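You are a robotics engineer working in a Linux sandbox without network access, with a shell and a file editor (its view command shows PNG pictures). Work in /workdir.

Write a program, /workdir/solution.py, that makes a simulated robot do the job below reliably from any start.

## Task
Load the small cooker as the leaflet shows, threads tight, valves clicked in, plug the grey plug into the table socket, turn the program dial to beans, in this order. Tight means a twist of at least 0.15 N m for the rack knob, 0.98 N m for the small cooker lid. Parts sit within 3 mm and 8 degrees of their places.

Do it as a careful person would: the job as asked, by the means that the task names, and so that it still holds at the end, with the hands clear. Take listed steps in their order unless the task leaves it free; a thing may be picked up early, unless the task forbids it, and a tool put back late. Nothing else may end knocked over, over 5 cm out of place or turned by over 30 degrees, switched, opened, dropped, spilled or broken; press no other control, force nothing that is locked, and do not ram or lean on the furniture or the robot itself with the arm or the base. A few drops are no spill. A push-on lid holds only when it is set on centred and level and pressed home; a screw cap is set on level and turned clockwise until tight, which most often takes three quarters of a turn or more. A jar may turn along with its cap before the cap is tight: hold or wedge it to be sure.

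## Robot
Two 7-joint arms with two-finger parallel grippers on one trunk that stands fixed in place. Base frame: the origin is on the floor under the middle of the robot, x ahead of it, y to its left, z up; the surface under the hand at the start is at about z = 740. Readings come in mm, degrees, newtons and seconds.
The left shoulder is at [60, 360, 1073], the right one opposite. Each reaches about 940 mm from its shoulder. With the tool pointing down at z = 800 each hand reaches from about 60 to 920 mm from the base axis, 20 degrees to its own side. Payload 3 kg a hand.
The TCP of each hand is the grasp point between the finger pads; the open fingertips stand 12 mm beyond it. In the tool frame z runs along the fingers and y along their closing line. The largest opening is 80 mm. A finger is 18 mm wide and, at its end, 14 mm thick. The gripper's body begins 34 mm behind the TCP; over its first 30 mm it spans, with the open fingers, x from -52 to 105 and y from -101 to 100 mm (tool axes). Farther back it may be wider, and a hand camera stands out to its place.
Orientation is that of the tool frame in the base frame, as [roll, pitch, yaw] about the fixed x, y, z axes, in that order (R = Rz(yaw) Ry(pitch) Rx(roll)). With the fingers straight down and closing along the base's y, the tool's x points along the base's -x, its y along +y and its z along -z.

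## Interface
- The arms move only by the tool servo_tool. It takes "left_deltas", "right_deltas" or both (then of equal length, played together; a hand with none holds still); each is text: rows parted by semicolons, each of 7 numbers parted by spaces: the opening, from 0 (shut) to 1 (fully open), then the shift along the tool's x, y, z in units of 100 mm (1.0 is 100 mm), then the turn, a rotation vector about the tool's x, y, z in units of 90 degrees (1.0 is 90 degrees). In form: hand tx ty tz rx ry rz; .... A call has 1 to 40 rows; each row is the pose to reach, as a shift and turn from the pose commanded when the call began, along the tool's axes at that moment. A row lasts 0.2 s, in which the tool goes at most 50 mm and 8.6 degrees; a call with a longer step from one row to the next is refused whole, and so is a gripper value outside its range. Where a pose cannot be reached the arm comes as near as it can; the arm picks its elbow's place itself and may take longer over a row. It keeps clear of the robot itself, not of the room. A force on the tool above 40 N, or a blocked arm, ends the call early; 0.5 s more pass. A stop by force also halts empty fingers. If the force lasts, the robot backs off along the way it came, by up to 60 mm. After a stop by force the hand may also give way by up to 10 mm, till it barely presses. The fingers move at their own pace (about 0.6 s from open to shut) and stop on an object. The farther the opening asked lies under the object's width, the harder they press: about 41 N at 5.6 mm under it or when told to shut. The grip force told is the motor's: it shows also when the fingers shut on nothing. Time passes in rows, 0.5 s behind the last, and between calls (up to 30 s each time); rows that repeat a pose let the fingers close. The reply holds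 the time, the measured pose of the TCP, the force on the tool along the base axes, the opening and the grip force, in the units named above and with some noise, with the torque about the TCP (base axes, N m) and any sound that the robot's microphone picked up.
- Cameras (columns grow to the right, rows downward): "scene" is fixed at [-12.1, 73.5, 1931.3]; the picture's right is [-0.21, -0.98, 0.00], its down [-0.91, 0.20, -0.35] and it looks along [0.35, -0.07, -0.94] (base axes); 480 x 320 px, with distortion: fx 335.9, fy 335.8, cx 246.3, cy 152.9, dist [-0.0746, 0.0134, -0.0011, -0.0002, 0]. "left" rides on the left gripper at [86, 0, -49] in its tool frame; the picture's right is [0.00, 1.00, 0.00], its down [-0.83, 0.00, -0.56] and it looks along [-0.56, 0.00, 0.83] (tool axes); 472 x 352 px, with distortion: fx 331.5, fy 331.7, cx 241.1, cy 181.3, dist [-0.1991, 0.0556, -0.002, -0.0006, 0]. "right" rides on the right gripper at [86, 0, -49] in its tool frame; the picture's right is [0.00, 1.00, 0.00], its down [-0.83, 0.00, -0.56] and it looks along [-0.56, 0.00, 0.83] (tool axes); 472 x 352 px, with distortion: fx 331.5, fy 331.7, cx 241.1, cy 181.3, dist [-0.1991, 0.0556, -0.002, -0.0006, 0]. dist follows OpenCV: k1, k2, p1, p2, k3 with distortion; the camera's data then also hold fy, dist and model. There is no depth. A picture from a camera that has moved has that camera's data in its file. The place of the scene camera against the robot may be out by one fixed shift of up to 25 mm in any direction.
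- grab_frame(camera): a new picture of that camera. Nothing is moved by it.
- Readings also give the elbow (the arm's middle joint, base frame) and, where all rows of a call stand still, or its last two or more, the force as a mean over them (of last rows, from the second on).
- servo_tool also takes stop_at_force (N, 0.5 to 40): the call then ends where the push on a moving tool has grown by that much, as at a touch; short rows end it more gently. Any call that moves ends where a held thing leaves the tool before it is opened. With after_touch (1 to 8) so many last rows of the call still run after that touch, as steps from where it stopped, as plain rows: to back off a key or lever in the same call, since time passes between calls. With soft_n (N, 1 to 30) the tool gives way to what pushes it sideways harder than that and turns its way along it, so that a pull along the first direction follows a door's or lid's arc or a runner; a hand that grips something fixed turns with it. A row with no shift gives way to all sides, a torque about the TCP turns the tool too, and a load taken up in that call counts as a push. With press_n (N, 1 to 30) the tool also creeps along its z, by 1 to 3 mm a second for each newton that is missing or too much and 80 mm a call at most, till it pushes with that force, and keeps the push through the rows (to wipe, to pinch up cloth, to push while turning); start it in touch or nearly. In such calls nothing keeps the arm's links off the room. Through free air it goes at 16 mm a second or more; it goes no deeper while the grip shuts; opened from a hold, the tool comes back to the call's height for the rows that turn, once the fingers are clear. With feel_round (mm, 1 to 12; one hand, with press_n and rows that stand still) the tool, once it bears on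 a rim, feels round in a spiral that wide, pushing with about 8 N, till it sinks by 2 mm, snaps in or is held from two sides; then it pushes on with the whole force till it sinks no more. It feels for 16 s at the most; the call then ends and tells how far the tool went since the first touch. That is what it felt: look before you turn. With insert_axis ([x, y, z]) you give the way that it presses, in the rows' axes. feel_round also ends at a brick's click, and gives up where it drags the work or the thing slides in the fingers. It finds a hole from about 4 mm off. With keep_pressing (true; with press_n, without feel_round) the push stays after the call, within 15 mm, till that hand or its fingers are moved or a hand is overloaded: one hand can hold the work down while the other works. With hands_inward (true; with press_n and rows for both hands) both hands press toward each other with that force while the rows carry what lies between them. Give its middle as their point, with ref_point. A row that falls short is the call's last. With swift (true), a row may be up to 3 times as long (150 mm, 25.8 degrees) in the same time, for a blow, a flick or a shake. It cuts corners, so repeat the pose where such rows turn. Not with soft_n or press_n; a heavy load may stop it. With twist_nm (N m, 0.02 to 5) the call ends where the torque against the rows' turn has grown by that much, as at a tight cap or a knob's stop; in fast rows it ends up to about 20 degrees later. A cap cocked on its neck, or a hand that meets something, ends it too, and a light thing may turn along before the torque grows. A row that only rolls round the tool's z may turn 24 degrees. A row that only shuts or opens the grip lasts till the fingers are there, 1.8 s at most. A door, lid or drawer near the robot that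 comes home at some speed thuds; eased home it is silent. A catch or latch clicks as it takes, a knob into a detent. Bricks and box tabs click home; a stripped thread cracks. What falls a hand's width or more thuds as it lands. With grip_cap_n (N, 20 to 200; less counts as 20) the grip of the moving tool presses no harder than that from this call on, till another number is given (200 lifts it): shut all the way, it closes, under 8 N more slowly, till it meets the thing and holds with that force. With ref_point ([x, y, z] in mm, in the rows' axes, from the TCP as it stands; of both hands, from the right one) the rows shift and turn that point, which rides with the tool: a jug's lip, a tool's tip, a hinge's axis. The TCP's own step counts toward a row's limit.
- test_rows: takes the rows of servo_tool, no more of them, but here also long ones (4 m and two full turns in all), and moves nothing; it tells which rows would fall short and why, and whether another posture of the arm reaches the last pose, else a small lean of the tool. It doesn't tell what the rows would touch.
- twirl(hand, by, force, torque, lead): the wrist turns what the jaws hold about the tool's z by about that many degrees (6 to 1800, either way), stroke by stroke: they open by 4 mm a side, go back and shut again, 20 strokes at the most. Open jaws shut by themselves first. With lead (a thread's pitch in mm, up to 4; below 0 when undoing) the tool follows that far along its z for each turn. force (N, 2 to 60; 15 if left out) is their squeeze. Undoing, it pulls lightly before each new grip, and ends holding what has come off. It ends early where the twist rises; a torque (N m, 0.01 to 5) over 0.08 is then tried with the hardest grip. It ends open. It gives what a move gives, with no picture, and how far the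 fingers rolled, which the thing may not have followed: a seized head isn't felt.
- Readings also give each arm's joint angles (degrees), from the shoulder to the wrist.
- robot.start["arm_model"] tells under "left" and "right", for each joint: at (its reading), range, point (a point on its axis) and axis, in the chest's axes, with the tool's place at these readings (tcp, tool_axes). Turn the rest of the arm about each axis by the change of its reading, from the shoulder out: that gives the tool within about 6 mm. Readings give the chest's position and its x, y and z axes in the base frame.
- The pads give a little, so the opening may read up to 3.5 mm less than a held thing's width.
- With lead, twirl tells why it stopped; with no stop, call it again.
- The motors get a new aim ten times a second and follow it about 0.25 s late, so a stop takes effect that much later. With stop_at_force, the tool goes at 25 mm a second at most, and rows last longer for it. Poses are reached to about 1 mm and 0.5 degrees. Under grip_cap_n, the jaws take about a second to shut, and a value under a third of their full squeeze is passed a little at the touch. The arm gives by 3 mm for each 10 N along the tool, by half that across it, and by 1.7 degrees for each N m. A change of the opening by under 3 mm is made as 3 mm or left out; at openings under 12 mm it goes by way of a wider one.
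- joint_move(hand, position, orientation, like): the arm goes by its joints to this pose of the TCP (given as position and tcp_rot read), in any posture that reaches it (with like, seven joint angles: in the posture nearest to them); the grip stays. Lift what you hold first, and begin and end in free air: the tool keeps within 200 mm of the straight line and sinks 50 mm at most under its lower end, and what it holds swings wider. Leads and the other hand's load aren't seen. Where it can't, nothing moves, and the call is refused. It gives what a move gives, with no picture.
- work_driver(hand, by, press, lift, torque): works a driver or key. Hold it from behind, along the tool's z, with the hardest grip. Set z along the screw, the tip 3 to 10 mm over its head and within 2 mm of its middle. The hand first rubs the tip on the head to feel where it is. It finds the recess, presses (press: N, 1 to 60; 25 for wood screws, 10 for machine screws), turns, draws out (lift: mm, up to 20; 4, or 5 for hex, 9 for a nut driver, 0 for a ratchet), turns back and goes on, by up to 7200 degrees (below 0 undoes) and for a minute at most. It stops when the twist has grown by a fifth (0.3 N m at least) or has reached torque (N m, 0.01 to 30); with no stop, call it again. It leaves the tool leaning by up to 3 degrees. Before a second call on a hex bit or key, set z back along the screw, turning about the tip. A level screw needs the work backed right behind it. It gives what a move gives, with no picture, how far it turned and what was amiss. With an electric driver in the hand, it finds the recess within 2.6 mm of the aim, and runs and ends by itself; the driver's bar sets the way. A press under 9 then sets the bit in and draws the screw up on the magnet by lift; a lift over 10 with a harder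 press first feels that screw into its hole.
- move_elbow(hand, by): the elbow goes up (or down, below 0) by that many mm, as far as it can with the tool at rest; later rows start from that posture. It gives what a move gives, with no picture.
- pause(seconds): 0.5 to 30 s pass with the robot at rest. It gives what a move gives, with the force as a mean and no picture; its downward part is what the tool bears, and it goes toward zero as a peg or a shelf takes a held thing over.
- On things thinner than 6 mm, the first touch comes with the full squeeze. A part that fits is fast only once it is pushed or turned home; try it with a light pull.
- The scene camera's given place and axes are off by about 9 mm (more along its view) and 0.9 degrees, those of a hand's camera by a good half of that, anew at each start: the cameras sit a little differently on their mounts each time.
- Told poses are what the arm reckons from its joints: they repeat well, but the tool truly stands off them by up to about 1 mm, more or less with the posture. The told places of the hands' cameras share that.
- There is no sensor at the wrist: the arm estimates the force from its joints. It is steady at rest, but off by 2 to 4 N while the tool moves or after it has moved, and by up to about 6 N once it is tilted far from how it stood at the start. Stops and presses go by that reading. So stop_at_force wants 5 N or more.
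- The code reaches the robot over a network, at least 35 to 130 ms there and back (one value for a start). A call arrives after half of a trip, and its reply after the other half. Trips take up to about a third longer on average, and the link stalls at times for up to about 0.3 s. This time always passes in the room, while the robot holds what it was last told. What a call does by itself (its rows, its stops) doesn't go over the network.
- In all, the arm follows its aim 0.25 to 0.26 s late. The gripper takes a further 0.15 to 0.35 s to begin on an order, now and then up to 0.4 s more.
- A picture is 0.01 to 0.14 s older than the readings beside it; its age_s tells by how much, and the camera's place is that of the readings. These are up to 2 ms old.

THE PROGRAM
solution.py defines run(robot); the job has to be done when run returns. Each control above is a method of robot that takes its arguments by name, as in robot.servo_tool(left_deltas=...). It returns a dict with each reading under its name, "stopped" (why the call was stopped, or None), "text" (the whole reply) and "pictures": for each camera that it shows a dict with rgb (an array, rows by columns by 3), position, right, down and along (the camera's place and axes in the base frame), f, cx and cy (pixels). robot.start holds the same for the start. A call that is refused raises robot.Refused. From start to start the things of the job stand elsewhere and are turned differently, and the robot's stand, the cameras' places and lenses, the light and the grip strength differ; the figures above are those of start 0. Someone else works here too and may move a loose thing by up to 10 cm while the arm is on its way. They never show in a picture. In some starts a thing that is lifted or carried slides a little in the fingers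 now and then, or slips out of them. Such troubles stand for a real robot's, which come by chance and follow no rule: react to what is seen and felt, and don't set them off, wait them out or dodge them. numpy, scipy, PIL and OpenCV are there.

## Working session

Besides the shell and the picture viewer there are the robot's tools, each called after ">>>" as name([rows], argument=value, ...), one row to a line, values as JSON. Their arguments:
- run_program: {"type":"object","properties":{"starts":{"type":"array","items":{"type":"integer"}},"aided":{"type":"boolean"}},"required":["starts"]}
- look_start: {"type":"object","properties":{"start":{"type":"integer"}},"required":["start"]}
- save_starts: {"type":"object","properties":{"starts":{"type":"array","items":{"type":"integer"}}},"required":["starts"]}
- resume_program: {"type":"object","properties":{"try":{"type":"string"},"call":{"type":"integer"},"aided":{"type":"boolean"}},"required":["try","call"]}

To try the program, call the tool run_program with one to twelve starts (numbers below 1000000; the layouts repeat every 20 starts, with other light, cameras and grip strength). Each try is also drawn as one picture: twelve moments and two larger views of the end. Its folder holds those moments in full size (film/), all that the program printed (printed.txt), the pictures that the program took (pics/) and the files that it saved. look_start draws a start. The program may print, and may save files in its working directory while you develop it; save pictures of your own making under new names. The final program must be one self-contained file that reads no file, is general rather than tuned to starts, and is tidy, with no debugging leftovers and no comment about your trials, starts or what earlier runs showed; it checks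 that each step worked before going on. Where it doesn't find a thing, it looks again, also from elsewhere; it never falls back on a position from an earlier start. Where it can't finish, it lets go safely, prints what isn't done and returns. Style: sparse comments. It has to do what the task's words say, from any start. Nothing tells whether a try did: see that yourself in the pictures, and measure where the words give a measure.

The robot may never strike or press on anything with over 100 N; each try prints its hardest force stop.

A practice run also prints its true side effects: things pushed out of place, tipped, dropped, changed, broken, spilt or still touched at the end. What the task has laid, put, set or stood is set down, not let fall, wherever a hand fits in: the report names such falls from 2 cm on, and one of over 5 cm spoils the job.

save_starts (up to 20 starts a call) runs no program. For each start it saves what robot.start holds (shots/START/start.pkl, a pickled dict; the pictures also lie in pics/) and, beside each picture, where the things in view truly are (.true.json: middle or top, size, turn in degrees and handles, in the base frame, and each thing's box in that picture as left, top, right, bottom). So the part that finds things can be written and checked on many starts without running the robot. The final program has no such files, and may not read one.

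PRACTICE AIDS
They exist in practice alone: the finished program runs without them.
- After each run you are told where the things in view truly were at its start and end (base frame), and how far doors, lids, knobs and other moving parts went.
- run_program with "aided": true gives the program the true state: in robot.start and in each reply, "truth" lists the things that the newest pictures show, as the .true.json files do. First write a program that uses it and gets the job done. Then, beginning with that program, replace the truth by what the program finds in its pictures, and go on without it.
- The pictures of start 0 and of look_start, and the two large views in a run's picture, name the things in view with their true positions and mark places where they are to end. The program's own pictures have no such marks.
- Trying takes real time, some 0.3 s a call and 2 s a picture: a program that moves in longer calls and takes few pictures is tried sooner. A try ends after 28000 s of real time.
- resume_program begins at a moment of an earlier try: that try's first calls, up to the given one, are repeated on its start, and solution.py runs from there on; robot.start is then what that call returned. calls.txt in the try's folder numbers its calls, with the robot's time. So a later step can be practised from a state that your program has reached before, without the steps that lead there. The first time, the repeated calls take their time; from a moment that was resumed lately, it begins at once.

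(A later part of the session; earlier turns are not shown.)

```bash
cd /workdir; ls; ls src dev | head -150; wc -l solution.py; cmp solution.py tmp/final_031.py && echo same; cat runs/031_start1210/printed.txt; ls runs/031_start1210/pics | tail -40
```

```text
__pycache__
dev
pics
runs
shots
solution.py
src
start0
tmp
truth_all.txt
dev:
build.sh
crop.py
drop.py
e1.py
e2.py
e3.py
e4.py
e5.py
e6.py
e7.py
e8.py
ed.py
ends.py
fit0.py
hooks.py
inject.py
inject2.py
inject3.py
kin.py
kin2.py
lastpics.py
lg.sh
lib0.py
lib1.py
mont.py
offline.py
ov.py
p1.py
s1.py
t1.py
t10.py
t11.py
t12.py
t13.py
t14.py
t15.py
t16.py
t2.py
t20.py
t21.py
t22.py
t3.py
t30.py
t31.py
t32.py
t33.py
t34.py
t35.py
t36.py
t37.py
t38.py
t39.py
t4.py
t40.py
t41.py
t42.py
t43.py
t44.py
t45.py
t46.py
t47.py
t48.py
t49.py
t5.py
t50.py
t51.py
t52.py
t53.py
t54.py
t55.py
t56.py
t6.py
t7.py
t8.py
t9.py
tr.py
v1.py
v10.py
v2.py
v3.py
v4.py
v5.py
v6.py
v7.py
v8.py
v9.py
vis0.py
vlib.py
x1.py
x2.py
x3.py

src:
a_geometry.py
b_arm.py
c_models.py
c_picture.py
c_sight.py
c_watch.py
d_plan.py
e_job.py
2198 solution.py
same
Trying again, as the bean pan slipped in the hand.
300_right.json
300_right.png
303_right.json
303_right.png
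318_right.json
318_right.png
323_left.json
323_left.png
340_left.json
340_left.png
348_left.json
348_left.png
354_left.json
354_left.png
366_left.json
366_left.png
373_right.json
373_right.png
389_right.json
389_right.png
392_right.json
392_right.png
409_right.json
409_right.png
412_right.json
412_right.png
415_right.json
415_right.png
418_right.json
418_right.png
433_right.json
433_right.png
445_left.json
445_left.png
454_left.json
454_left.png
462_left.json
462_left.png
470_left.json
470_left.png
```

```bash
cd /workdir; cat src/e_job.py
```

```text
# Where the parts belong on the cooker or, for the valves, on the lid.
SEATS = {'pot': shift(z=60), 'rack': shift(z=63) @ turn(z=34), 'bean pan': shift(z=79), 'rice pan': shift(z=121),
         'knob': shift(z=163), 'lid': shift(z=186) @ turn(z=-90),
         'steam valve': STEAM_PIN @ shift(z=-11.8), 'float valve': FLOAT_SEAT @ shift(z=-10.5),
         'drip cup': CUP_HOLDER @ shift(z=-20), 'spoon': SPOON_HOLDER @ shift(z=-45)}
STACK = ('pot', 'rack', 'bean pan', 'rice pan', 'knob')
BEANS = 90


class Handler:
    """Picks parts up, carries them and sets them down."""

    def __init__(self, robot):
        self.link, self.world = Link(robot), World(robot=np.eye(4))
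        self.arms = [Arm(self.link, side, self.world) for side in ('left', 'right')]
        self.arms[0].partner, self.arms[1].partner = self.arms[::-1]
        self.sight = Sight(self.link, self.arms, self.world)
        self.done, self.shunned, self.last_seen = [], [], {}

    def loose(self):
        return [name for name in GRIPS if name not in self.done]

    def easiest(self, arm, name, poses, gap):
        costs = tool_costs(self.world, arm, name, poses, gap, raised) + [arm.off(T) / 100 for T in poses]
        return poses[np.argmin(costs)]

    def fetch(self, errand):
        """Picks the part up with a grip that serves for the errand; returns the plan."""
        name = errand.name
        for _ in range(12):
            if name not in self.world:
                self.sight.search(name, self.last_seen.get(name))
            task = self.righting(name) if self.toppled(name) else errand
            plan = make_plan(self.world, self.arms, task, self.shunned)
            if (plan is None or plan.cost > 32) and self.make_room(task, plan):
                continue
            if plan is None or task is not errand:
                self.move_aside(name, plan or self.plucking(name))
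                self.world.pop(name, None)
            elif self.take(name, plan):
                return plan
        raise Failed('the %s could not be picked up' % name)

    def toppled(self, name):
        return name in SIDES and lean_of(self.world[name]) > (135 if name == 'float valve' else 45)

    def rest(self, name):
        """The pose in which the part rests, brought to the origin."""
        return shift(*-foot_of(name, self.world[name])) @ self.world[name]

    def righting(self, name):
        """The errand that tips a toppled part a quarter turn nearer to standing."""
        rest = np.eye(4) if lies(self.world[name]) else SIDES[name][0]
        return Errand(name, free_spots(self.world, self.sight.outline, name, rest), TOPPLED_GRIPS[name])

    def plucking(self, name):
        """The plan that takes a part in whatever way it can be had and puts it on an open spot as it is."""
        plan = None
        if name in LOOSE_GRIPS:
            spots = free_spots(self.world, self.sight.outline, name, self.rest(name))
            grips = LOOSE_GRIPS[name] + makeshift_grips(self.world, self.arms, name)
            plan = make_plan(self.world, self.arms, Errand(name, spots, grips), self.shunned)
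        if plan is None:
            raise Failed('there is no way to take the %s' % name)
        return plan

    def approach(self, plan):
        plan.arm.partner.park()
        plan.arm.opening = plan.grip.opening
        if plan.arm.travel(plan.path[0], plan.path[1:]):
            return True
        self.shunned.append(plan)
        return False

    def take(self, name, plan):
        """Grips and lifts the part; tells whether that worked."""
        arm, grip = plan.arm, plan.grip
        expected = plan.take @ inverse(grip.tool)
        self.last_seen[name] = place = middle_of(name, expected)
        if not self.approach(plan):
            return False
        if on_table(name, expected) and not self.sight.follow_up([self.sight.look(arm)], name):
            self.sight.search(name, place)
            if apart(aligned(name, self.world[name], expected), expected) > 12 or not self.approach(plan):
                return False
        take = aligned(name, self.world[name], expected) @ grip.tool
        room = self.world.room_at([take], hand_points(grip.opening), [name], floor=15)[0]
        if apart(take, plan.take) > 30 or room < 0:
            return False
        arm.line(backed(take, 32))
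        near = backed(take, 5)
        arm.play(between(arm.pose, near, 5, 7) + between(near, take, 1, 7) + [take], stop_at_force=9)
        if arm.off(take) < 5:
            arm.jaws(0, grip_cap_n=25 if name == 'drip cup' else 200)
        if abs(arm.gap - grip.width) > grip.play:
            arm.jaws(grip.opening)
            arm.line(backed(take, 70), 20)
            self.shunned.append(plan)
            self.sight.review(place, self.loose())
            return False
        missed = inverse(arm.pose) @ take
        arm.in_hand = shift(missed[0, 3], 0, missed[2, 3]) @ turn(y=rotvec_of(missed)[1]) @ inverse(grip.tool)
        arm.load, arm.width = name, arm.gap
        del self.world[name]
        arm.trail = [arm.pose] + way_out(self.world, arm)
        if arm.play(arm.trail[1:])['stopped']:
            raise Failed('the %s could not be lifted' % name)
        return True

    def let_go(self, arm, wider=14, upward=False):
        name, resting = arm.load, arm.load_pose
        arm.jaws(arm.gap + wider)
        arm.load, self.world[name] = None, resting
        self.last_seen[name] = middle_of(name, resting)
        ends = [way(arm.pose, hover_of(name)) for way in (backed, raised)]
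        arm.line(ends[1 if upward else np.argmin(arm.strains(ends) + (0, 2))], 25)

    def set_down(self, arm, trail):
        """Follows the trail down till the load rests, and lets go of it."""
        name, rows = arm.load, stations(trail + [raised(trail[-1], -2)], 4, 4)
        aloft = sum(T[2, 3] > trail[-1][2, 3] + 12 for T in rows)
        arm.bring(trail[0], trail[-1:])
        if not aloft or not arm.play(rows[:aloft], stop_at_force=20)['stopped']:
            arm.play(rows[aloft:], stop_at_force=7)
        arm.line(raised(arm.pose, 1.5))
        self.let_go(arm)
        self.world[name] = trail[-1] @ arm.in_hand
        self.sight.follow_up([self.sight.look(arm)], name)

    def move_aside(self, name, plan):
        if self.take(name, plan):
            self.set_down(plan.arm, [raised(plan.leave, 35), plan.leave])

    def make_room(self, errand, direct):
        """Moves the part to a spot from which it is easier to take; tells whether there was a way."""
        name, world = errand.name, self.world
        if name not in LOOSE_GRIPS:
            return False
        tries, rest, grips = 0, None, LOOSE_GRIPS[name]
        if self.toppled(name):
            rest, grips = self.rest(name), TOPPLED_GRIPS[name]
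        for spot in free_spots(world, self.sight.outline, name, rest):
            later = make_plan(World(world, **{name: spot}), self.arms, errand)
            if later and later.cost < 28:
                plan = make_plan(world, self.arms, Errand(name, spins(name, spot), grips), self.shunned)
                if plan and plan.cost < (direct.cost - 10 if direct else 60):
                    self.move_aside(name, plan)
                    return True
                tries += 1
                if tries == 3:
                    break
        return False

    def recover(self):
        """Empties the hands after a failure, putting a load back where it was taken from."""
        for arm in self.arms:
            if arm.load and arm.opening == 0:
                arm.width = 0
                arm.jaws(0)
            if arm.holding:
                name = arm.load
                self.set_down(arm, arm.trail[::-1])
                if name in SIDES:
                    self.world.pop(name, None)
            elif arm.load:
                self.last_seen[arm.load], arm.load = middle_of(arm.load, arm.load_pose), None
                arm.jaws(60)
                arm.line(raised(arm.pose, 60))


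class Job(Handler):
    def seat(self, name):
        return self.world['lid' if 'valve' in name else 'cooker'] @ SEATS[name]

    def over(self, name, below):
        return put_at(self.seat(name), vec(*self.world[below][:2, 3], self.seat(name)[2, 3]))

    def bring(self, name, goal, entry, way=DOWN, twist=0):
        """Fetches the part and holds it entry mm short of goal; returns the arm and the tool's pose at the goal."""
        plan = self.fetch(Errand(name, spins(name, goal), GRIPS[name], entry + 25, twist))
        arm = plan.arm
        home = plan.leave @ inverse(arm.in_hand @ plan.grip.tool)
        if not arm.travel(shift(*-way * (entry + 25)) @ home, [home, home @ turn(z=twist)]):
            self.shunned.append(plan)
            raise Failed('there is no way to carry the %s' % name)
        arm.go(shift(*-way * entry) @ home)
        return arm, home

    def insert(self, arm, home, slack, width, force=8, way=DOWN):
        """Moves the load till it bears within slack of home, feeling round where it lands on an edge."""
        entry = arm.pose
        for _ in range(3):
            arm.touch(way * (arm.short_of(home, way) + 8), force)
            if arm.short_of(home, way) >= slack:
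                arm.feel(way, 10, width)
            if -5.5 < arm.short_of(home, way) < slack:
                return
            if norm(rotvec_of(inverse(entry) @ arm.pose)) > 6:
                break
        arm.line(shift(*way * arm.short_of(entry, way)) @ arm.pose, 10)
        raise Failed('the %s does not go in' % arm.load)

    def confirm(self, arm, name, goal, tolerance=7):
        """Checks by eye that the part is at goal. One that cannot be made out counts as there if it is nowhere else."""
        self.world[name], target = goal, middle_of(name, goal)

        def there():
            return norm(middle_of(name, self.world[name]) - target) < tolerance

        pictures = []
        if name in STACK:
            seen = self.sight.gauge(arm, name)
        else:
            pictures.append(self.sight.look(arm))
            seen = self.sight.refit(pictures, name, goal, AFLOAT)
        if seen and there():
            return
        pictures += self.sight.inspect(target, 200 + MODELS[name].size, slants=(5, 25), arm=arm)
        if not self.sight.refit(pictures, name, goal, AFLOAT):
            try:
                self.sight.search(name, target)
            except Failed:
                self.world[name] = goal
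        if not there():
            raise Failed('the %s is not in its place' % name)

    def check_cooker(self):
        """Looks at the cooker from both sides and follows it, with what is in it, if it has moved."""
        before, pictures = self.world['cooker'], []
        for holder in (CUP_HOLDER, SPOON_HOLDER):
            target = place_of(before @ holder)
            outward = bearing(target - place_of(before))
            pictures += self.sight.inspect(target * .5 + place_of(before @ shift(z=240)) * .5, 300, 1,
                                           outward + 180 + vec(-25, 0, 25), (20, 30))
        riders = {name: inverse(before) @ self.world[name] for name in ['cooker', 'dial', *self.done]
                  if name in self.world and name != 'plug'}
        if not self.sight.refit(pictures, 'cooker', before):
            top = 'lid' if 'lid' in riders else 'cooker'
            rate, found = locate(pictures, top, self.world.without(*riders), self.sight.outline,
                                 place_of(before), SEATS['lid'][2, 3] * (top == 'lid'))
            if rate > .3:
                self.world.update({name: found @ inverse(riders[top]) @ T for name, T in riders.items()})
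                self.sight.refit(pictures, 'cooker', self.world['cooker'])
        self.world.update({name: self.world['cooker'] @ T for name, T in riders.items()})
        return pictures

    def landed(self, name):
        """Finds a lost part on the table or on the cooker; tells whether it is in its place, where no hand fits."""
        seat = self.seat(name)
        try:
            self.sight.search(name, self.last_seen.get(name))
        except Failed:
            if not self.sight.search_cooker(name, seat, (234,) if 'lid' in self.done else (147, 175, 200)):
                raise
        if name not in ('pot', 'bean pan', 'rice pan') or apart(aligned(name, self.world[name], seat), seat) > 16:
            return False
        self.confirm(self.nearest_arm(), name, put_at(seat, vec(*self.world[name][:2, 3], seat[2, 3])))
        return True

    def nearest_arm(self):
        return min(self.arms, key=lambda arm: norm(place_of(arm.pose) - place_of(self.seat('knob'))))

    def load_pot(self):
        """The fingers do not fit between pot and cooker, so it sinks the last bit alone."""
        arm, home = self.bring('pot', raised(self.seat('pot'), 17), 121)
        self.insert(arm, home, 8, 6, 10)
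        arm.line(raised(arm.pose, 1.5))
        self.let_go(arm, 30)
        self.confirm(arm, 'pot', self.seat('pot'))
        self.centre_pot(arm)

    def centre_pot(self, arm):
        """Pushes the pot to the middle of the cooker by its rim, if it stands aside."""
        middle = aim = place_of(self.seat('pot'))
        for pushes in range(4):
            off = (place_of(self.world['pot']) - middle) * vec(1, 1, 0)
            if norm(off) < 1.4:
                return
            aim = aim - off * .5 * (pushes > 0)
            arm.opening = 30
            ends = [shift(*(aim + unit(off) * 85 + UP * 146)) @ pointing(bearing(off) + side) for side in both(90)]
            end = self.easiest(arm, 'pot', ends, 30)
            start = shift(*unit(off) * 11) @ end
            if not arm.travel(raised(start, 35), [start]):
                return
            arm.play(stations([arm.pose, start], 10) + between(start, end, 2, 5) + [end] * 2)
            arm.line(end)
            arm.play([start, raised(start, 20), raised(start, 45)])
            self.move_stack(-off, ('pot',))
            if not self.sight.gauge(arm, 'pot'):
                return

    def move_stack(self, way, more=()):
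        for name in STACK[1:] + more:
            if name in self.world and norm(place_of(self.world[name])[:2] - place_of(self.world['cooker'])[:2]) < 20:
                self.world[name] = shift(*way) @ self.world[name]

    def middle(self):
        return (place_of(self.world['pot']) + place_of(self.world['cooker'])) / 2 * vec(1, 1, 0)

    def load_rack(self):
        goal = put_at(self.seat('rack'), self.middle() + UP * self.seat('rack')[2, 3])
        arm, home = self.bring('rack', goal, 150)
        self.insert(arm, home, 6, 3)
        self.let_go(arm, 30)
        self.confirm(arm, 'rack', goal, 6)

    def load_pan(self, name, below):
        """The hand reaches no deeper than the upper pan's place; the lower pan slides down the post from there."""
        arm, home = self.bring(name, raised(self.over('rice pan', below), 2), 84)
        self.insert(arm, home, 6, 5)
        self.let_go(arm, 25)
        self.confirm(arm, name, self.over(name, below))

    def screw_knob(self):
        goal = self.over('knob', 'rice pan')
        arm, home = self.bring('knob', goal, 18)
        self.insert(arm, home, 8, 3, 6)
        start = arm.pose[2, 3]
        for turns in range(1, 12):
            reply = self.link.call('twirl', hand=arm.side, by=360, force=20, torque=.25, lead=1)
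            arm.opening, tight = arm.gap, 'twist' in (reply['stopped'] or '')
            if tight:
                break
            arm.line(upright_at(self.middle() + UP * max(start - turns, home[2, 3]), arm.pose), 2)
        if not tight or turns < 5:
            self.unscrew_knob(arm)
            raise Failed('the knob does not screw down')
        self.let_go(arm)
        self.confirm(arm, 'knob', goal)

    def unscrew_knob(self, arm):
        for _ in range(4):
            self.link.call('twirl', hand=arm.side, by=-1800, force=20, lead=-1)
            if arm.gap < arm.width + 4:
                arm.opening = 0
                return
        self.let_go(arm)

    def centre_stack(self):
        """Loading may have shifted the pot in the cooker and the rack in the pot."""
        arm = self.nearest_arm()
        if not self.sight.gauge(arm, 'knob'):
            return
        self.centre_pot(arm)
        self.centre_rack(arm)
        pot, knob, cooker = (self.world[name][:2, 3] for name in ('pot', 'knob', 'cooker'))
        if max(norm(pot - cooker), norm(knob - cooker), norm(knob - pot)) > 2.8:
            raise Failed('the pot and the rack are not in the middle')

    def centre_rack(self, arm):
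        """Lifts the rack a little by its knob and sets it in the middle, if it stands aside."""
        tools = [S @ GRIPS['knob'][0].tool for S in ROUND]
        grip = self.easiest(arm, 'knob', [self.seat('knob') @ tool for tool in tools], 45)
        aim = self.middle()
        for moves in range(4):
            knob = place_of(self.world['knob']) * vec(1, 1, 0)
            off = knob - self.middle()
            grip, arm.opening = put_at(grip, knob + UP * grip[2, 3]), 45
            if norm(off) < 1.5 or not arm.travel(raised(grip, 40), [grip]):
                return
            aim = aim - off * .5 * (moves > 0)
            arm.go(raised(grip, 15))
            arm.line(grip, 4, stop_at_force=9)
            arm.jaws(0, grip_cap_n=30)
            moved = shift(*(aim - knob)) @ grip
            arm.play(stations([grip, *[raised(grip, 11)] * 2, *[raised(moved, 11)] * 2, moved], 2) + [moved] * 2)
            arm.jaws(45, grip_cap_n=200)
            arm.line(raised(moved, 50), 15)
            self.move_stack(-off)
            if not self.sight.gauge(arm, 'knob'):
                return

    def lock_lid(self):
        arm, home = self.bring('lid', self.seat('lid') @ turn(z=36), 22, twist=66)
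        arm.touch(DOWN * 30, 14)
        if not -5.5 < arm.short_of(home, DOWN) < 11:
            arm.touch(UP * 25, 17)
            raise Failed('the lid does not go on')
        axis, begun, twists = shift(*place_of(self.world['cooker'])), arm.pose, []

        def swivel(angle, **options):
            """Turns the lid clockwise and yields to the side, so that the cooker is not dragged along."""
            relief, start = arm.reading('contact_force') * vec(.11, .11, 0), arm.pose
            rows = [shift(*relief * f) @ about(axis, turn(z=-angle * f), start)
                    for f in np.linspace(0, 1, int(abs(angle)) // 3 + 2)[1:]]
            arm.play(rows + rows[-1:] * 3, **options)
            return -heading_change(begun, arm.pose)

        for stroke in (9, 12, 12, 7, 5, 5, 4, 3, 3, 3, 3):
            turned = swivel(stroke, press_n=26)
            twists.append(arm.reading('moment')[2])
            if np.mean(twists[-2:]) > 1.33:
                break
        if turned < 38 or np.mean(sorted(twists)[-2:]) < 1.15:
            for _ in range(4):
                swivel(-turned / 4)
            for _ in range(6):
                swivel(-4)
                if not arm.touch(UP * 25, 17):
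                    break
                arm.line(raised(arm.pose, begun[2, 3] - arm.pose[2, 3]), 5)
            raise Failed('the lid does not lock')
        self.let_go(arm, 30)
        self.confirm(arm, 'lid', self.seat('lid'))
        self.sight.refit(self.check_cooker(), 'lid', self.world['lid'], SETTLED)

    def try_sideways(self, arm):
        """A valve that has slid up in the fingers only seems to be in its hole; one that is in resists a push."""
        start = raised(arm.pose, 1)
        arm.line(start)
        held = arm.line(start @ shift(y=5), .8, stop_at_force=5)['stopped']
        arm.line(start if held else raised(start, 15))
        if not held:
            raise Failed('the %s does not go in' % arm.load)

    def fit_valve(self, name, entry):
        goal, clicks = self.seat(name), self.link.clicks
        arm, home = self.bring(name, raised(goal, 4), entry)
        self.insert(arm, home, 3, 4, 6)
        if name == 'steam valve':
            arm.press(DOWN, 22, 5)
        elif self.link.clicks == clicks:
            self.try_sideways(arm)
        self.let_go(arm, 13, upward=True)
        self.confirm(arm, name, goal, 10)
        tops = [put_at(goal, place_of(self.world[name])) @ S @ shift(0, 7, 36) @ pointing() for S in ROUND]
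        top = self.easiest(arm, name, tops, 0)
        for force in (22, 30):
            if self.link.clicks > clicks:
                return
            arm.opening = 0
            arm.bring(raised(top, 30), [top])
            arm.go(raised(top, 10))
            arm.touch(DOWN * 16, 6)
            arm.press(DOWN, force, 5)
            arm.line(raised(arm.pose, 70), 25)
            self.confirm(arm, name, goal)
        if self.link.clicks == clicks:
            raise Failed('the %s does not click in' % name)

    def stow_cup(self):
        goal = self.seat('drip cup')
        arm, home = self.bring('drip cup', goal, 28)
        self.insert(arm, home, 8, 4, 6)
        self.let_go(arm)
        self.confirm(arm, 'drip cup', goal, 5)

    def stow_spoon(self):
        """Dragged over the holder the spoon would turn in the fingers, so the slot is sought by single touches."""
        goal = self.seat('spoon')
        arm, home = self.bring('spoon', goal, 53)
        for aside in (0, 2.2, -2.2, 4.4, -4.4, 6.6, -6.6):
            arm.go(raised(shift(*goal[:3, 0] * aside) @ home, 53))
            if not arm.touch(DOWN * 18, 6):
                arm.touch(DOWN * 43, 8)
            if -5.5 < arm.short_of(home, DOWN) < 10:
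                self.let_go(arm)
                return self.stand_spoon(arm, goal)
            arm.line(raised(arm.pose, 53 - arm.short_of(home, DOWN)), 10)
        raise Failed('the spoon does not go in')

    def stand_spoon(self, arm, goal):
        """The slot is so wide that the spoon may lean in it; a pinch across its flat faces stands it up."""
        pinch = self.easiest(arm, 'spoon', [backed(goal @ shift(z=162) @ pointing(yaw, pitch), 4)
                                            for yaw in both(90) for pitch in (-60, -45, -30, 30, 45, 60)], 50)
        for tries in range(4):
            if not self.sight.sight_spoon(arm, goal):
                return self.confirm(arm, 'spoon', goal, 5)
            lean, arm.opening = rotvec_of(inverse(goal) @ self.world['spoon'])[1], 50
            pinch = shift(*goal[:3, 0] * -np.sign(lean) * .7) @ pinch
            if abs(lean) < 1.8 or tries == 3 or not arm.travel(raised(pinch, 45), [pinch]):
                return
            arm.line(pinch, 5, stop_at_force=9)
            arm.jaws(0, grip_cap_n=20)
            arm.jaws(50)
            arm.line(raised(pinch, 60), 15)

    def plug_in(self):
        if 'socket' not in self.world:
            self.sight.search('socket')
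        socket = self.world['socket']
        yaws = bearing(socket[:3, 0]) + vec(-30, 0, 30)
        pictures = self.sight.inspect(place_of(socket @ shift(z=45)), 220, 2, yaws, (48, 58))
        if not self.sight.follow_up(pictures, 'socket'):
            raise Failed('the socket was not found')
        goal, way = self.world['socket'] @ shift(-3, 0, 34.8), self.world['socket'][:3, 0]
        clicks = self.link.clicks
        arm, home = self.bring('plug', goal, 26, way)
        self.insert(arm, home, 15, 3, 7, way)
        for force in (28, 30, 30):
            if self.link.clicks == clicks:
                arm.press(way, force)
        if self.link.clicks == clicks:
            arm.line(shift(*-way * 30) @ arm.pose, 10)
            raise Failed('the plug does not go home')
        self.let_go(arm, 18)
        self.confirm(arm, 'plug', goal)

    def set_dial(self):
        pivot = self.world['cooker'] @ DIAL

        def tool(roll, back=0):
            return pivot @ turn(x=roll) @ shift(-20 - back) @ pointing(180, -75)

        onward = [tool(-48), tool(0), tool(45)]
        for arm in sorted(self.arms, key=lambda arm: arm.chain.best_postures(np.array([onward]), self.world)[1][0]):
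            arm.partner.park()
            arm.opening = 55
            if arm.travel(tool(0, 50), onward):
                break
        else:
            raise Failed('the dial is out of reach')
        for _ in range(6):
            angle = self.sight.dial_angle(self.sight.look(arm))
            if angle > BEANS - 3.5:
                return
            roll = (angle + 55) % 90 - 55
            arm.opening = 55 if round((angle - roll) / 90) % 2 else 36
            arm.go(tool(roll, 26))
            arm.line(tool(roll), 5, stop_at_force=8)
            arm.jaws(0, grip_cap_n=20)
            roll = min(45, roll + BEANS + 4 - angle)
            arm.line(tool(roll), 5, 5)
            arm.jaws(arm.gap + 20)
            arm.line(tool(roll, 26), 10)
            arm.go(tool(0, 50))
        raise Failed('the dial does not reach beans')

    def steps(self):
        return {
            'pot': self.load_pot,
            'rack': self.load_rack,
            'bean pan': lambda: self.load_pan('bean pan', 'rack'),
            'rice pan': lambda: self.load_pan('rice pan', 'bean pan'),
            'knob': self.screw_knob,
            'centring': self.centre_stack,
            'lid': self.lock_lid,
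            'steam valve': lambda: self.fit_valve('steam valve', 14),
            'float valve': lambda: self.fit_valve('float valve', 12),
            'drip cup': self.stow_cup,
            'spoon': self.stow_spoon,
            'plug': self.plug_in,
            'dial': self.set_dial,
        }

    def attempt(self, name, step):
        for tries in range(1, 6):
            try:
                if tries > 1 and self.sight.outline is not None:
                    self.recover()
                    self.check_cooker()
                    if name in SEATS and name not in self.world and self.landed(name):
                        return
                return step()
            except Failed as failure:
                if tries == 5:
                    raise
                print('Trying again, as %s.' % failure)

    def withdraw(self, arm):
        """Sets down whatever the hand still holds and takes the hand away."""
        if arm.holding:
            arm.touch(DOWN * (arm.pose[2, 3] - TABLE))
            self.let_go(arm)
        arm.travel(raised(arm.pose, max(0, 1100 - arm.pose[2, 3])))

    def run(self):
        steps = self.steps()
        try:
            self.attempt('survey', self.sight.survey)
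            for name, step in steps.items():
                self.attempt(name, step)
                self.done.append(name)
                self.shunned.clear()
        except Failed as failure:
            undone = [name for name in steps if name not in self.done]
            print('Stopped, as %s. Not done: %s.' % (failure, ', '.join(undone)))
        for tidy_up in [self.recover] + [lambda arm=arm: self.withdraw(arm) for arm in self.arms]:
            try:
                tidy_up()
            except Failed as failure:
                print('While clearing the hands:', failure)


def run(robot):
    Job(robot).run()
```

```bash
cd /workdir; export OMP_NUM_THREADS=1 OPENBLAS_NUM_THREADS=1; cat dev/lastpics.py; python dev/lastpics.py 031_start1210 366 420; sed -n 366,420p runs/031_start1210/calls.txt | cut -c1-170
```

```text
import sys, glob, cv2, numpy as np
run=sys.argv[1]; a,b=int(sys.argv[2]),int(sys.argv[3])
fs=[f for f in sorted(glob.glob('/workdir/runs/'+run+'/pics/*_[lr]*.png'),key=lambda f:int(f.split('/')[-1].split('_')[0])) if a<=int(f.split('/')[-1].split('_')[0])<=b]
L=[]
for f in fs[:12]:
    im=cv2.imread(f)[::-1,::-1]; im=np.ascontiguousarray((255*(im/255.)**.75).astype(np.uint8)); cv2.putText(im,f.split('/')[-1][:-4],(3,14),0,.5,(0,255,255),1); L.append(im)
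n=3 if len(L)<10 else 4
while len(L)%n: L.append(L[0]*0)
cv2.imwrite(sys.argv[4] if len(sys.argv)>4 else '/workdir/tmp/m.png',np.vstack([np.hstack(L[i:i+n]) for i in range(0,len(L),n)]))
366 837.9 s grab_frame
367 838.1 s test_rows
368 840.9 s servo_tool
369 841.0 s grab_frame
370 841.4 s test_rows
371 847.0 s servo_tool
372 847.0 s grab_frame
373 848.4 s servo_tool
374 851.4 s servo_tool
375 852.9 s servo_tool
376 854.9 s servo_tool
377 855.0 s test_rows
378 856.3 s servo_tool
379 857.3 s servo_tool
380 858.2 s servo_tool
381 859.2 s servo_tool
382 860.9 s servo_tool
383 863.1 s servo_tool
384 865.5 s servo_tool
385 866.8 s servo_tool
386 866.9 s grab_frame
387 867.2 s test_rows
388 872.4 s servo_tool
389 872.7 s test_rows
390 874.3 s servo_tool
391 874.6 s test_rows
392 876.1 s servo_tool
393 876.6 s test_rows
394 877.9 s servo_tool
395 882.1 s joint_move
396 882.2 s test_rows
397 885.0 s servo_tool
398 885.0 s grab_frame
399 887.5 s servo_tool
400 889.5 s servo_tool
401 891.7 s servo_tool
402 895.6 s servo_tool
403 897.6 s servo_tool
404 899.0 s servo_tool
405 901.1 s servo_tool
406 901.2 s grab_frame
407 904.2 s servo_tool
408 906.2 s servo_tool
409 909.6 s servo_tool
410 914.2 s servo_tool
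411 916.1 s servo_tool
412 917.5 s servo_tool
413 919.7 s servo_tool
414 919.7 s grab_frame
415 922.7 s servo_tool
416 924.7 s servo_tool
417 926.9 s servo_tool
418 929.6 s servo_tool
419 931.6 s servo_tool
420 933.0 s servo_tool
```

```bash
cd /workdir; cat src/c_watch.py
```

```text
MOUNT = shift(86, 0, -49) @ turn(y=-34) @ turn(z=90)


def viewing(eye, yaw, slant):
    """The tool's pose that has the camera at eye, looking slant degrees ahead of straight down."""
    T = pointing(yaw, slant - 34)
    return shift(*(eye - place_of(T @ MOUNT))) @ T


def watching(target, distance, yaw, slant):
    return viewing(target - distance * pointing(yaw, slant)[:3, 2], yaw, slant)


def wide_views(s):
    return [viewing(vec(440, 130 * s, 1270), -40 * s, 5), viewing(vec(400, 130 * s, 1250), 10 * s, 30),
            viewing(vec(400, 460 * s, 1250), -10 * s, 33), viewing(vec(440, 460 * s, 1270), 0, 0)]


def middle_of(name, T):
    return carry(T, MODELS[name].middle)


def foot_of(name, T):
    """The place under the part's middle, as high as its lowest point."""
    return vec(*middle_of(name, T)[:2], carry(T, part_points(name))[:, 2].min())


def on_table(name, T):
    return foot_of(name, T)[2] < TABLE + 30


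def tipped(name, T, rotvec):
    """T turned about the part's middle and set back on what it rested on."""
    other = turn(*rotvec) @ T
    return shift(*foot_of(name, T) - foot_of(name, other)) @ other


def look_alikes(name, T):
    """The poses in which the part has the same outline as in T."""
    if name == 'drip cup':
        poses = [tipped(name, T, a * T[:3, 1]) for a in (0, 90, 180, 270)]
        return [T @ turn(z=180 * (T[2, 0] < -.7)) for T in poses]
    return [T, tipped(name, T, 180 * T[:3, int(abs(T[2, 1]) > .7)])]


def propped(pictures, name, T, world):
    """The best rate and pose for a part near T that may lean on something."""
    tilts = [vec(x, y, 0) for x, y in itertools.product((0, -20, 20), repeat=2)]
    if name in SIDES:
        poses = [tipped(name, other, tilt) for other in look_alikes(name, T) for tilt in tilts]
    else:
        poses = [about(shift(*middle_of(name, T)), turn(*tilt * k), T) for tilt in tilts for k in (1, 2)]
    poses = [fitted(pictures, name, T, world, (14, 10, 7, 4, 2), TUMBLED, shift(*middle_of(name, T))) for T in poses]
    return max(((agreement(pictures, name, T, world), T) for T in poses), key=lambda pair: pair[0])


def mouth_of(name, T):
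    """The frame on the part's open end, with z pointing out of it."""
    return T @ (shift(z=43) if name == 'drip cup' else turn(x=180))


def unevenness(picture, name, mouth):
    """How far the light over that end departs from an even slope, as it does in an opening."""
    grid = np.vstack([ring(radius, 1, 16) for radius in np.linspace(0, 1, 9)])
    points = carry(mouth, grid * vec(*MODELS[name].points[:, :2].max(0) - 4, 0))
    light = np.log(picture.read(picture.image, picture.project(points)[0]).sum(1) + 1)
    return np.ptp(np.percentile(light - grid @ np.linalg.lstsq(grid, light, rcond=None)[0], (2, 98)))


class Sight:
    """Finds the things with the hands' cameras and keeps the world up to date."""

    def __init__(self, link, arms, world):
        self.link, self.arms, self.world = link, arms, world
        self.cameras = {arm: Camera() for arm in arms}
        self.outline = None

    def look(self, arm):
        shot = self.link.call('grab_frame', camera=arm.side)['pictures'][arm.side]
        return Picture(shot, self.cameras[arm], arm.pose, arm.gap)

    def tour(self, arm, poses):
        """Pictures from those of the poses that the hand gets to."""
        arm.partner.park()
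        arm.opening = 80
        return [self.look(arm) for T in poses if arm.travel(T)]

    def arm_for(self, place):
        return self.arms[int(place[1] < 0)]

    def inspect(self, target, distance, count=2, yaws=range(0, 360, 30), slants=(10, 35), arm=None):
        """Pictures of a place from different sides."""
        arm = arm or self.arm_for(target)
        poses = np.array([watching(target, distance, yaw, slant) for yaw in yaws for slant in slants])
        eyes = (poses @ MOUNT)[:, :3, 3]
        costs = arm.chain.best_postures(poses[:, None], self.world)[1] + [arm.off(T) / 60 for T in poses]
        costs += 1000 * (self.world.room_at(poses, hand_points(80)) < 20)
        costs += [40 * self.world.hides((target + unit(eye - target) * 40)[None], eye)[0] for eye in eyes]
        chosen = distinct([(-cost, T @ MOUNT) for cost, T in zip(costs, poses) if cost < 1000], count, distance / 2)
        return self.tour(arm, [T @ inverse(MOUNT) for _, T in chosen])

    def survey(self):
        """Looks over the table with both hands, works out the cameras' errors on the cooker and finds the things."""
        left, right = self.arms
        pictures = self.tour(left, wide_views(1)) + self.tour(right, wide_views(-1)[::-1])
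        cooker = locate(pictures, 'cooker', self.world, table_outline(pictures))[1]
        if cooker is None:
            raise Failed('the cooker was not found')
        self.world['cooker'], place = cooker, place_of(cooker)
        for arm in (right, left):
            pictures += self.tour(arm, [watching(place + vec(-90, 0, 100), 390, 25 * arm.sign, 33),
                                        watching(place + vec(-40, 0, 130), 380, -75 * arm.sign, 30),
                                        watching(place + vec(0, 0, 150), 370, 180, 0)])
        self.place_cooker(calibrate(pictures, self.world.pop('cooker')))
        if agreement(pictures, 'cooker', self.world['cooker'], self.world) < HABITS['cooker'].sure:
            del self.world['cooker'], self.world['dial']
            raise Failed('the cooker was not found')
        self.outline = table_outline(pictures)
        if not self.find(pictures, 'leaflet', place_of(self.world['cooker'] @ shift(220))):
            raise Failed('the stand behind the cooker was not found')
        found = ['cooker'] + [name for name in list(HABITS)[2:] if self.find(pictures, name)]
        unknowns = [Unknown(name, self.world[name], SETTLED) for name in found]
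        adjust(list(itertools.product(pictures, unknowns)), self.world, (3, 2), list(self.cameras.values()))
        self.world.update({u.name: u.pose for u in unknowns})
        self.place_cooker(self.world['cooker'])

    def place_cooker(self, T):
        self.world.update(cooker=T, dial=T @ DIAL)

    def find(self, pictures, name, near=None):
        rate, T = locate(pictures, name, self.world, self.outline, near)
        if rate > HABITS[name].sure:
            self.world[name] = T
        return rate > HABITS[name].sure

    def refit(self, pictures, name, T, freedom=FLAT):
        """Corrects the pose of a thing that should be at T or close by; tells whether it is there."""
        sure = HABITS[name].sure
        settled = fitted(pictures, name, T, self.world, (5, 3, 2), np.minimum(freedom, (1.5, 1.5, 1.5, 0, 0, 3)))
        rated = [(agreement(pictures, name, settled, self.world) + .08, settled)]
        for picture in pictures:
            if picture.features(name, T, self.world)[2] > GLIMPSE:
                other = snapped(picture, name, T, self.world, 10, freedom)
                other = fitted(pictures, name, other, self.world, (3, 2), freedom)
                rated.append((agreement(pictures, name, other, self.world), other))
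        rate, T = max(rated, key=lambda pair: pair[0])
        if rate > sure:
            self.world[name] = T
        return rate > sure

    def follow_up(self, pictures, name):
        """Finds a thing where it was last seen or, if it has been moved, nearby; forgets it otherwise."""
        T = self.world[name]
        if not self.refit(pictures, name, T) and not self.find(pictures, name, middle_of(name, T)):
            del self.world[name]
        return name in self.world

    def review(self, place, names):
        """Looks at a place anew and follows up those of the things that should be near it."""
        pictures = self.inspect(vec(*place[:2], TABLE + 20), 400)
        for name in names:
            if name in self.world and norm(place_of(self.world[name]) - place) < 200:
                self.follow_up(pictures, name)
        for name in names:
            if name not in self.world:
                self.find(pictures, name, place)

    def search(self, name, near=None):
        """Looks for a thing round the place near, then all over the table and last behind the cooker."""
        cooker = place_of(self.world['cooker'])
        rounds = [lambda: self.inspect(vec(*near[:2], TABLE + 20), 400)] if near is not None else []
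        for arm in sorted(self.arms, key=lambda arm: near is not None and arm is not self.arm_for(near)):
            rounds.append(lambda arm=arm: self.tour(arm, wide_views(arm.sign)))
        for x, y in [(-160, 0), (-150, 250), (-150, -250), (110, 150), (110, -150)]:
            rounds.append(lambda x=x, y=y: self.inspect(cooker + vec(x, y, 20), 380))
        for take_pictures in rounds:
            rate, guess = locate(take_pictures(), name, self.world, self.outline, None, 0, FALLEN.get(name, ()))
            if rate > .7 * HABITS[name].sure and self.study(name, guess):
                return
        raise Failed('the %s was not found' % name)

    def search_cooker(self, name, seat, heights):
        """Looks for a part on the cooker, in its seat or at one of the heights; tells whether it is there."""
        top, world = place_of(self.world['cooker'] @ shift(z=RIM)), self.world
        pictures = self.inspect((top + middle_of(name, seat)) / 2, 330, 3, slants=(5, 25))
        guesses = [locate(pictures, name, world, self.outline, top, height, FALLEN.get(name, ()))[1]
                   for height in heights]
        guesses += [raised(seat, 20), raised(seat, 45)]
        rate, T = max((propped(pictures, name, T, world) for T in guesses if T is not None), key=lambda pair: pair[0])
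        seated = self.refit(pictures, name, respun(pictures, name, seat, world), AFLOAT)
        if rate > (agreement(pictures, name, world[name], world) if seated else HABITS[name].sure) + .1:
            world[name] = T
            self.find_mouth(name)
        return name in world

    def study(self, name, guess):
        """Makes out from close by whether the thing is where it seems to be, and how it rests."""
        self.world[name], place = guess, middle_of(name, guess)
        pictures = self.inspect(place, 190 + MODELS[name].size, 2 + (name in SIDES), slants=(20, 40))
        del self.world[name]
        rate, T = locate(pictures, name, self.world, self.outline, place, 0, FALLEN.get(name, ()))
        if name in SIDES and rate < .75:
            leaning = propped(pictures, name, guess if T is None else T, self.world)
            if leaning[0] > max(rate, HABITS[name].sure) + .15:
                rate, T = leaning
        if rate > HABITS[name].sure:
            self.world[name] = T
            self.find_mouth(name)
        return name in self.world

    def find_mouth(self, name):
        """Tells the poses with the same outline apart by looking for the part's open end."""
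        if name not in ('knob', 'steam valve', 'drip cup'):
            return
        place, unseen, closed = middle_of(name, self.world[name]), [], []
        for T in sorted(look_alikes(name, self.world[name]), key=lambda T: mouth_of(name, T)[:3, 2] @ vec(1, 0, -2)):
            outward = mouth_of(name, T)[:3, 2]
            views = (bearing(-outward) + vec(0, 30, -30), (42, 52)) if lies(T) else (range(0, 360, 30), (15, 25))
            pictures = self.inspect(place, 180, 1, *views) if outward[2] > -.5 else []
            if not pictures:
                unseen.append(T)
            elif unevenness(pictures[0], name, mouth_of(name, fitted(pictures, name, T, self.world, (3, 2)))) > .15:
                self.world[name] = T
                return
            else:
                closed.append(T)
        self.world[name] = (unseen + closed)[0]

    def sight_spoon(self, arm, goal):
        """Makes out from the side how the spoon leans in its slot; tells whether it is there."""
        yaws, slot = bearing(goal[:3, 0]) + vec(-105, -90, -75, 75, 90, 105), goal @ shift(z=22)
        pictures = self.inspect(middle_of('spoon', goal), 280, 1, yaws, (25, 35), arm)
        poses = [fitted(pictures, 'spoon', about(slot, turn(y=a), goal), self.world, (6, 3, 2),
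                        (1.5, 1.5, 1.5, 2, 2, 2), slot) for a in (0, -4, 4)]
        rates = [agreement(pictures, 'spoon', T, self.world) for T in poses]
        self.world['spoon'] = poses[np.argmax(rates)]
        return max(rates) > .4

    def gauge(self, arm, name):
        """Measures from straight above how the part and the pot stand in the cooker; tells whether it was seen."""
        cooker = self.world['cooker']
        pictures = self.inspect(place_of(cooker) + UP * RIM, 290, 1, slants=(0,), arm=arm)
        bias = place_of(fitted(pictures, 'cooker', cooker, self.world, (4, 2), SETTLED)) - place_of(cooker)
        seen = [part for part in {'pot', name} if self.refit(pictures, part, self.world[part])]
        self.world.update({part: shift(*-bias) @ self.world[part] for part in seen})
        return name in seen

    def dial_angle(self, picture):
        """The dial's angle from the upright, clockwise as one faces it."""
        pivot, world = self.world['cooker'] @ DIAL, self.world.without('dial')
        poses = [snapped(picture, 'dial', pivot @ turn(x=a), world, 4, (2, 2, 2, 0, 0, 0)) for a in range(-126, 100, 9)]
        poses = [fitted([picture], 'dial', T, world, (5, 3, 2), (2, 2, 2, 6, 0, 0), put_at(pivot, place_of(T)))
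                 for T in sorted(poses, key=lambda T: -agreement([picture], 'dial', T, world, .7))[:4]]
        rates = np.array([agreement([picture], 'dial', T, world) for T in poses])
        if rates.max() < .4:
            raise Failed('the dial could not be read')
        self.world['dial'] = poses[np.argmax(rates >= .85 * rates.max())]
        return rotvec_of(inverse(pivot) @ self.world['dial'])[0]
```

View /workdir/tmp/m.png

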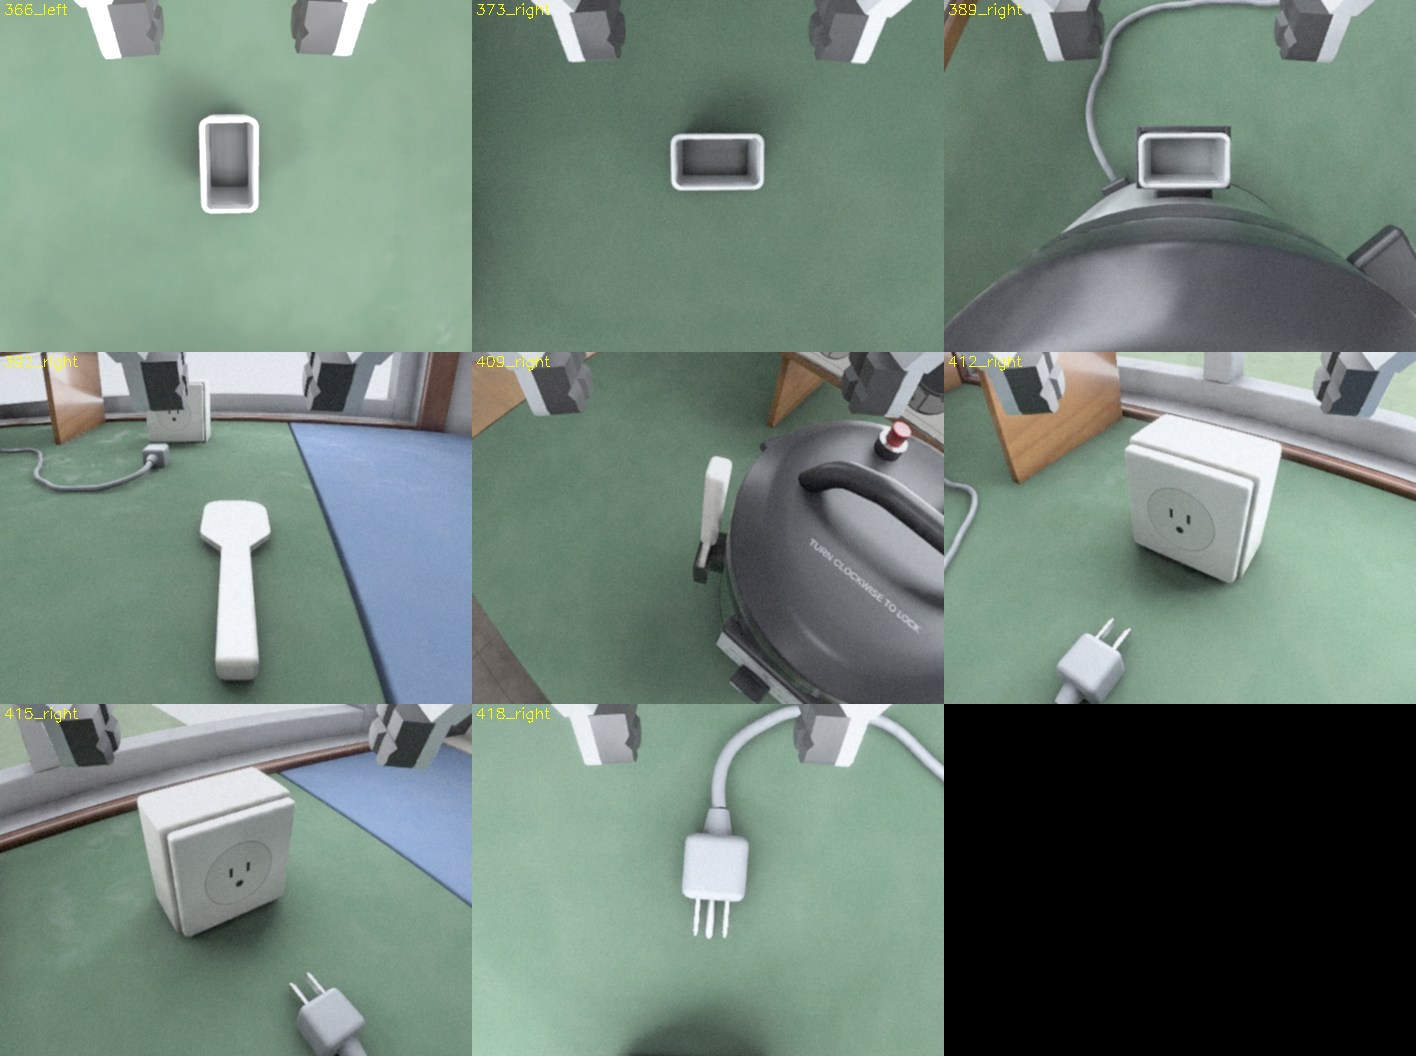

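```bash
cd /workdir; grep -n grab_frame runs/031_start1210/calls.txt | tail -22; ls runs/031_start1210/pics/*.png | wc -l; grep -c grab_frame runs/031_start1210/calls.txt; ls runs/031_start1210 runs/031_start1210/film; tail -3 runs/031_start1210/calls.txt
```

```text
253:253 625.5 s grab_frame
256:256 628.1 s grab_frame
259:259 632.9 s grab_frame
262:262 641.8 s grab_frame
276:276 668.1 s grab_frame
281:281 680.8 s grab_frame
297:297 706.5 s grab_frame
305:305 717.1 s grab_frame
310:310 731.5 s grab_frame
322:322 752.4 s grab_frame
328:328 765.9 s grab_frame
344:344 796.8 s grab_frame
347:347 801.9 s grab_frame
363:363 833.4 s grab_frame
366:366 837.9 s grab_frame
369:369 841.0 s grab_frame
372:372 847.0 s grab_frame
386:386 866.9 s grab_frame
398:398 885.0 s grab_frame
406:406 901.2 s grab_frame
414:414 919.7 s grab_frame
422:422 934.0 s grab_frame
62
59
runs/031_start1210:
calls.txt
film
film.png
pics
printed.txt
solution.py

runs/031_start1210/film:
00_0s.png
01_22s.png
02_64s.png
03_114s.png
04_148s.png
05_189s.png
06_263s.png
07_337s.png
08_464s.png
09_586s.png
10_807s.png
11_939s.png
424 937.2 s servo_tool
425 937.3 s test_rows
426 938.7 s servo_tool
```

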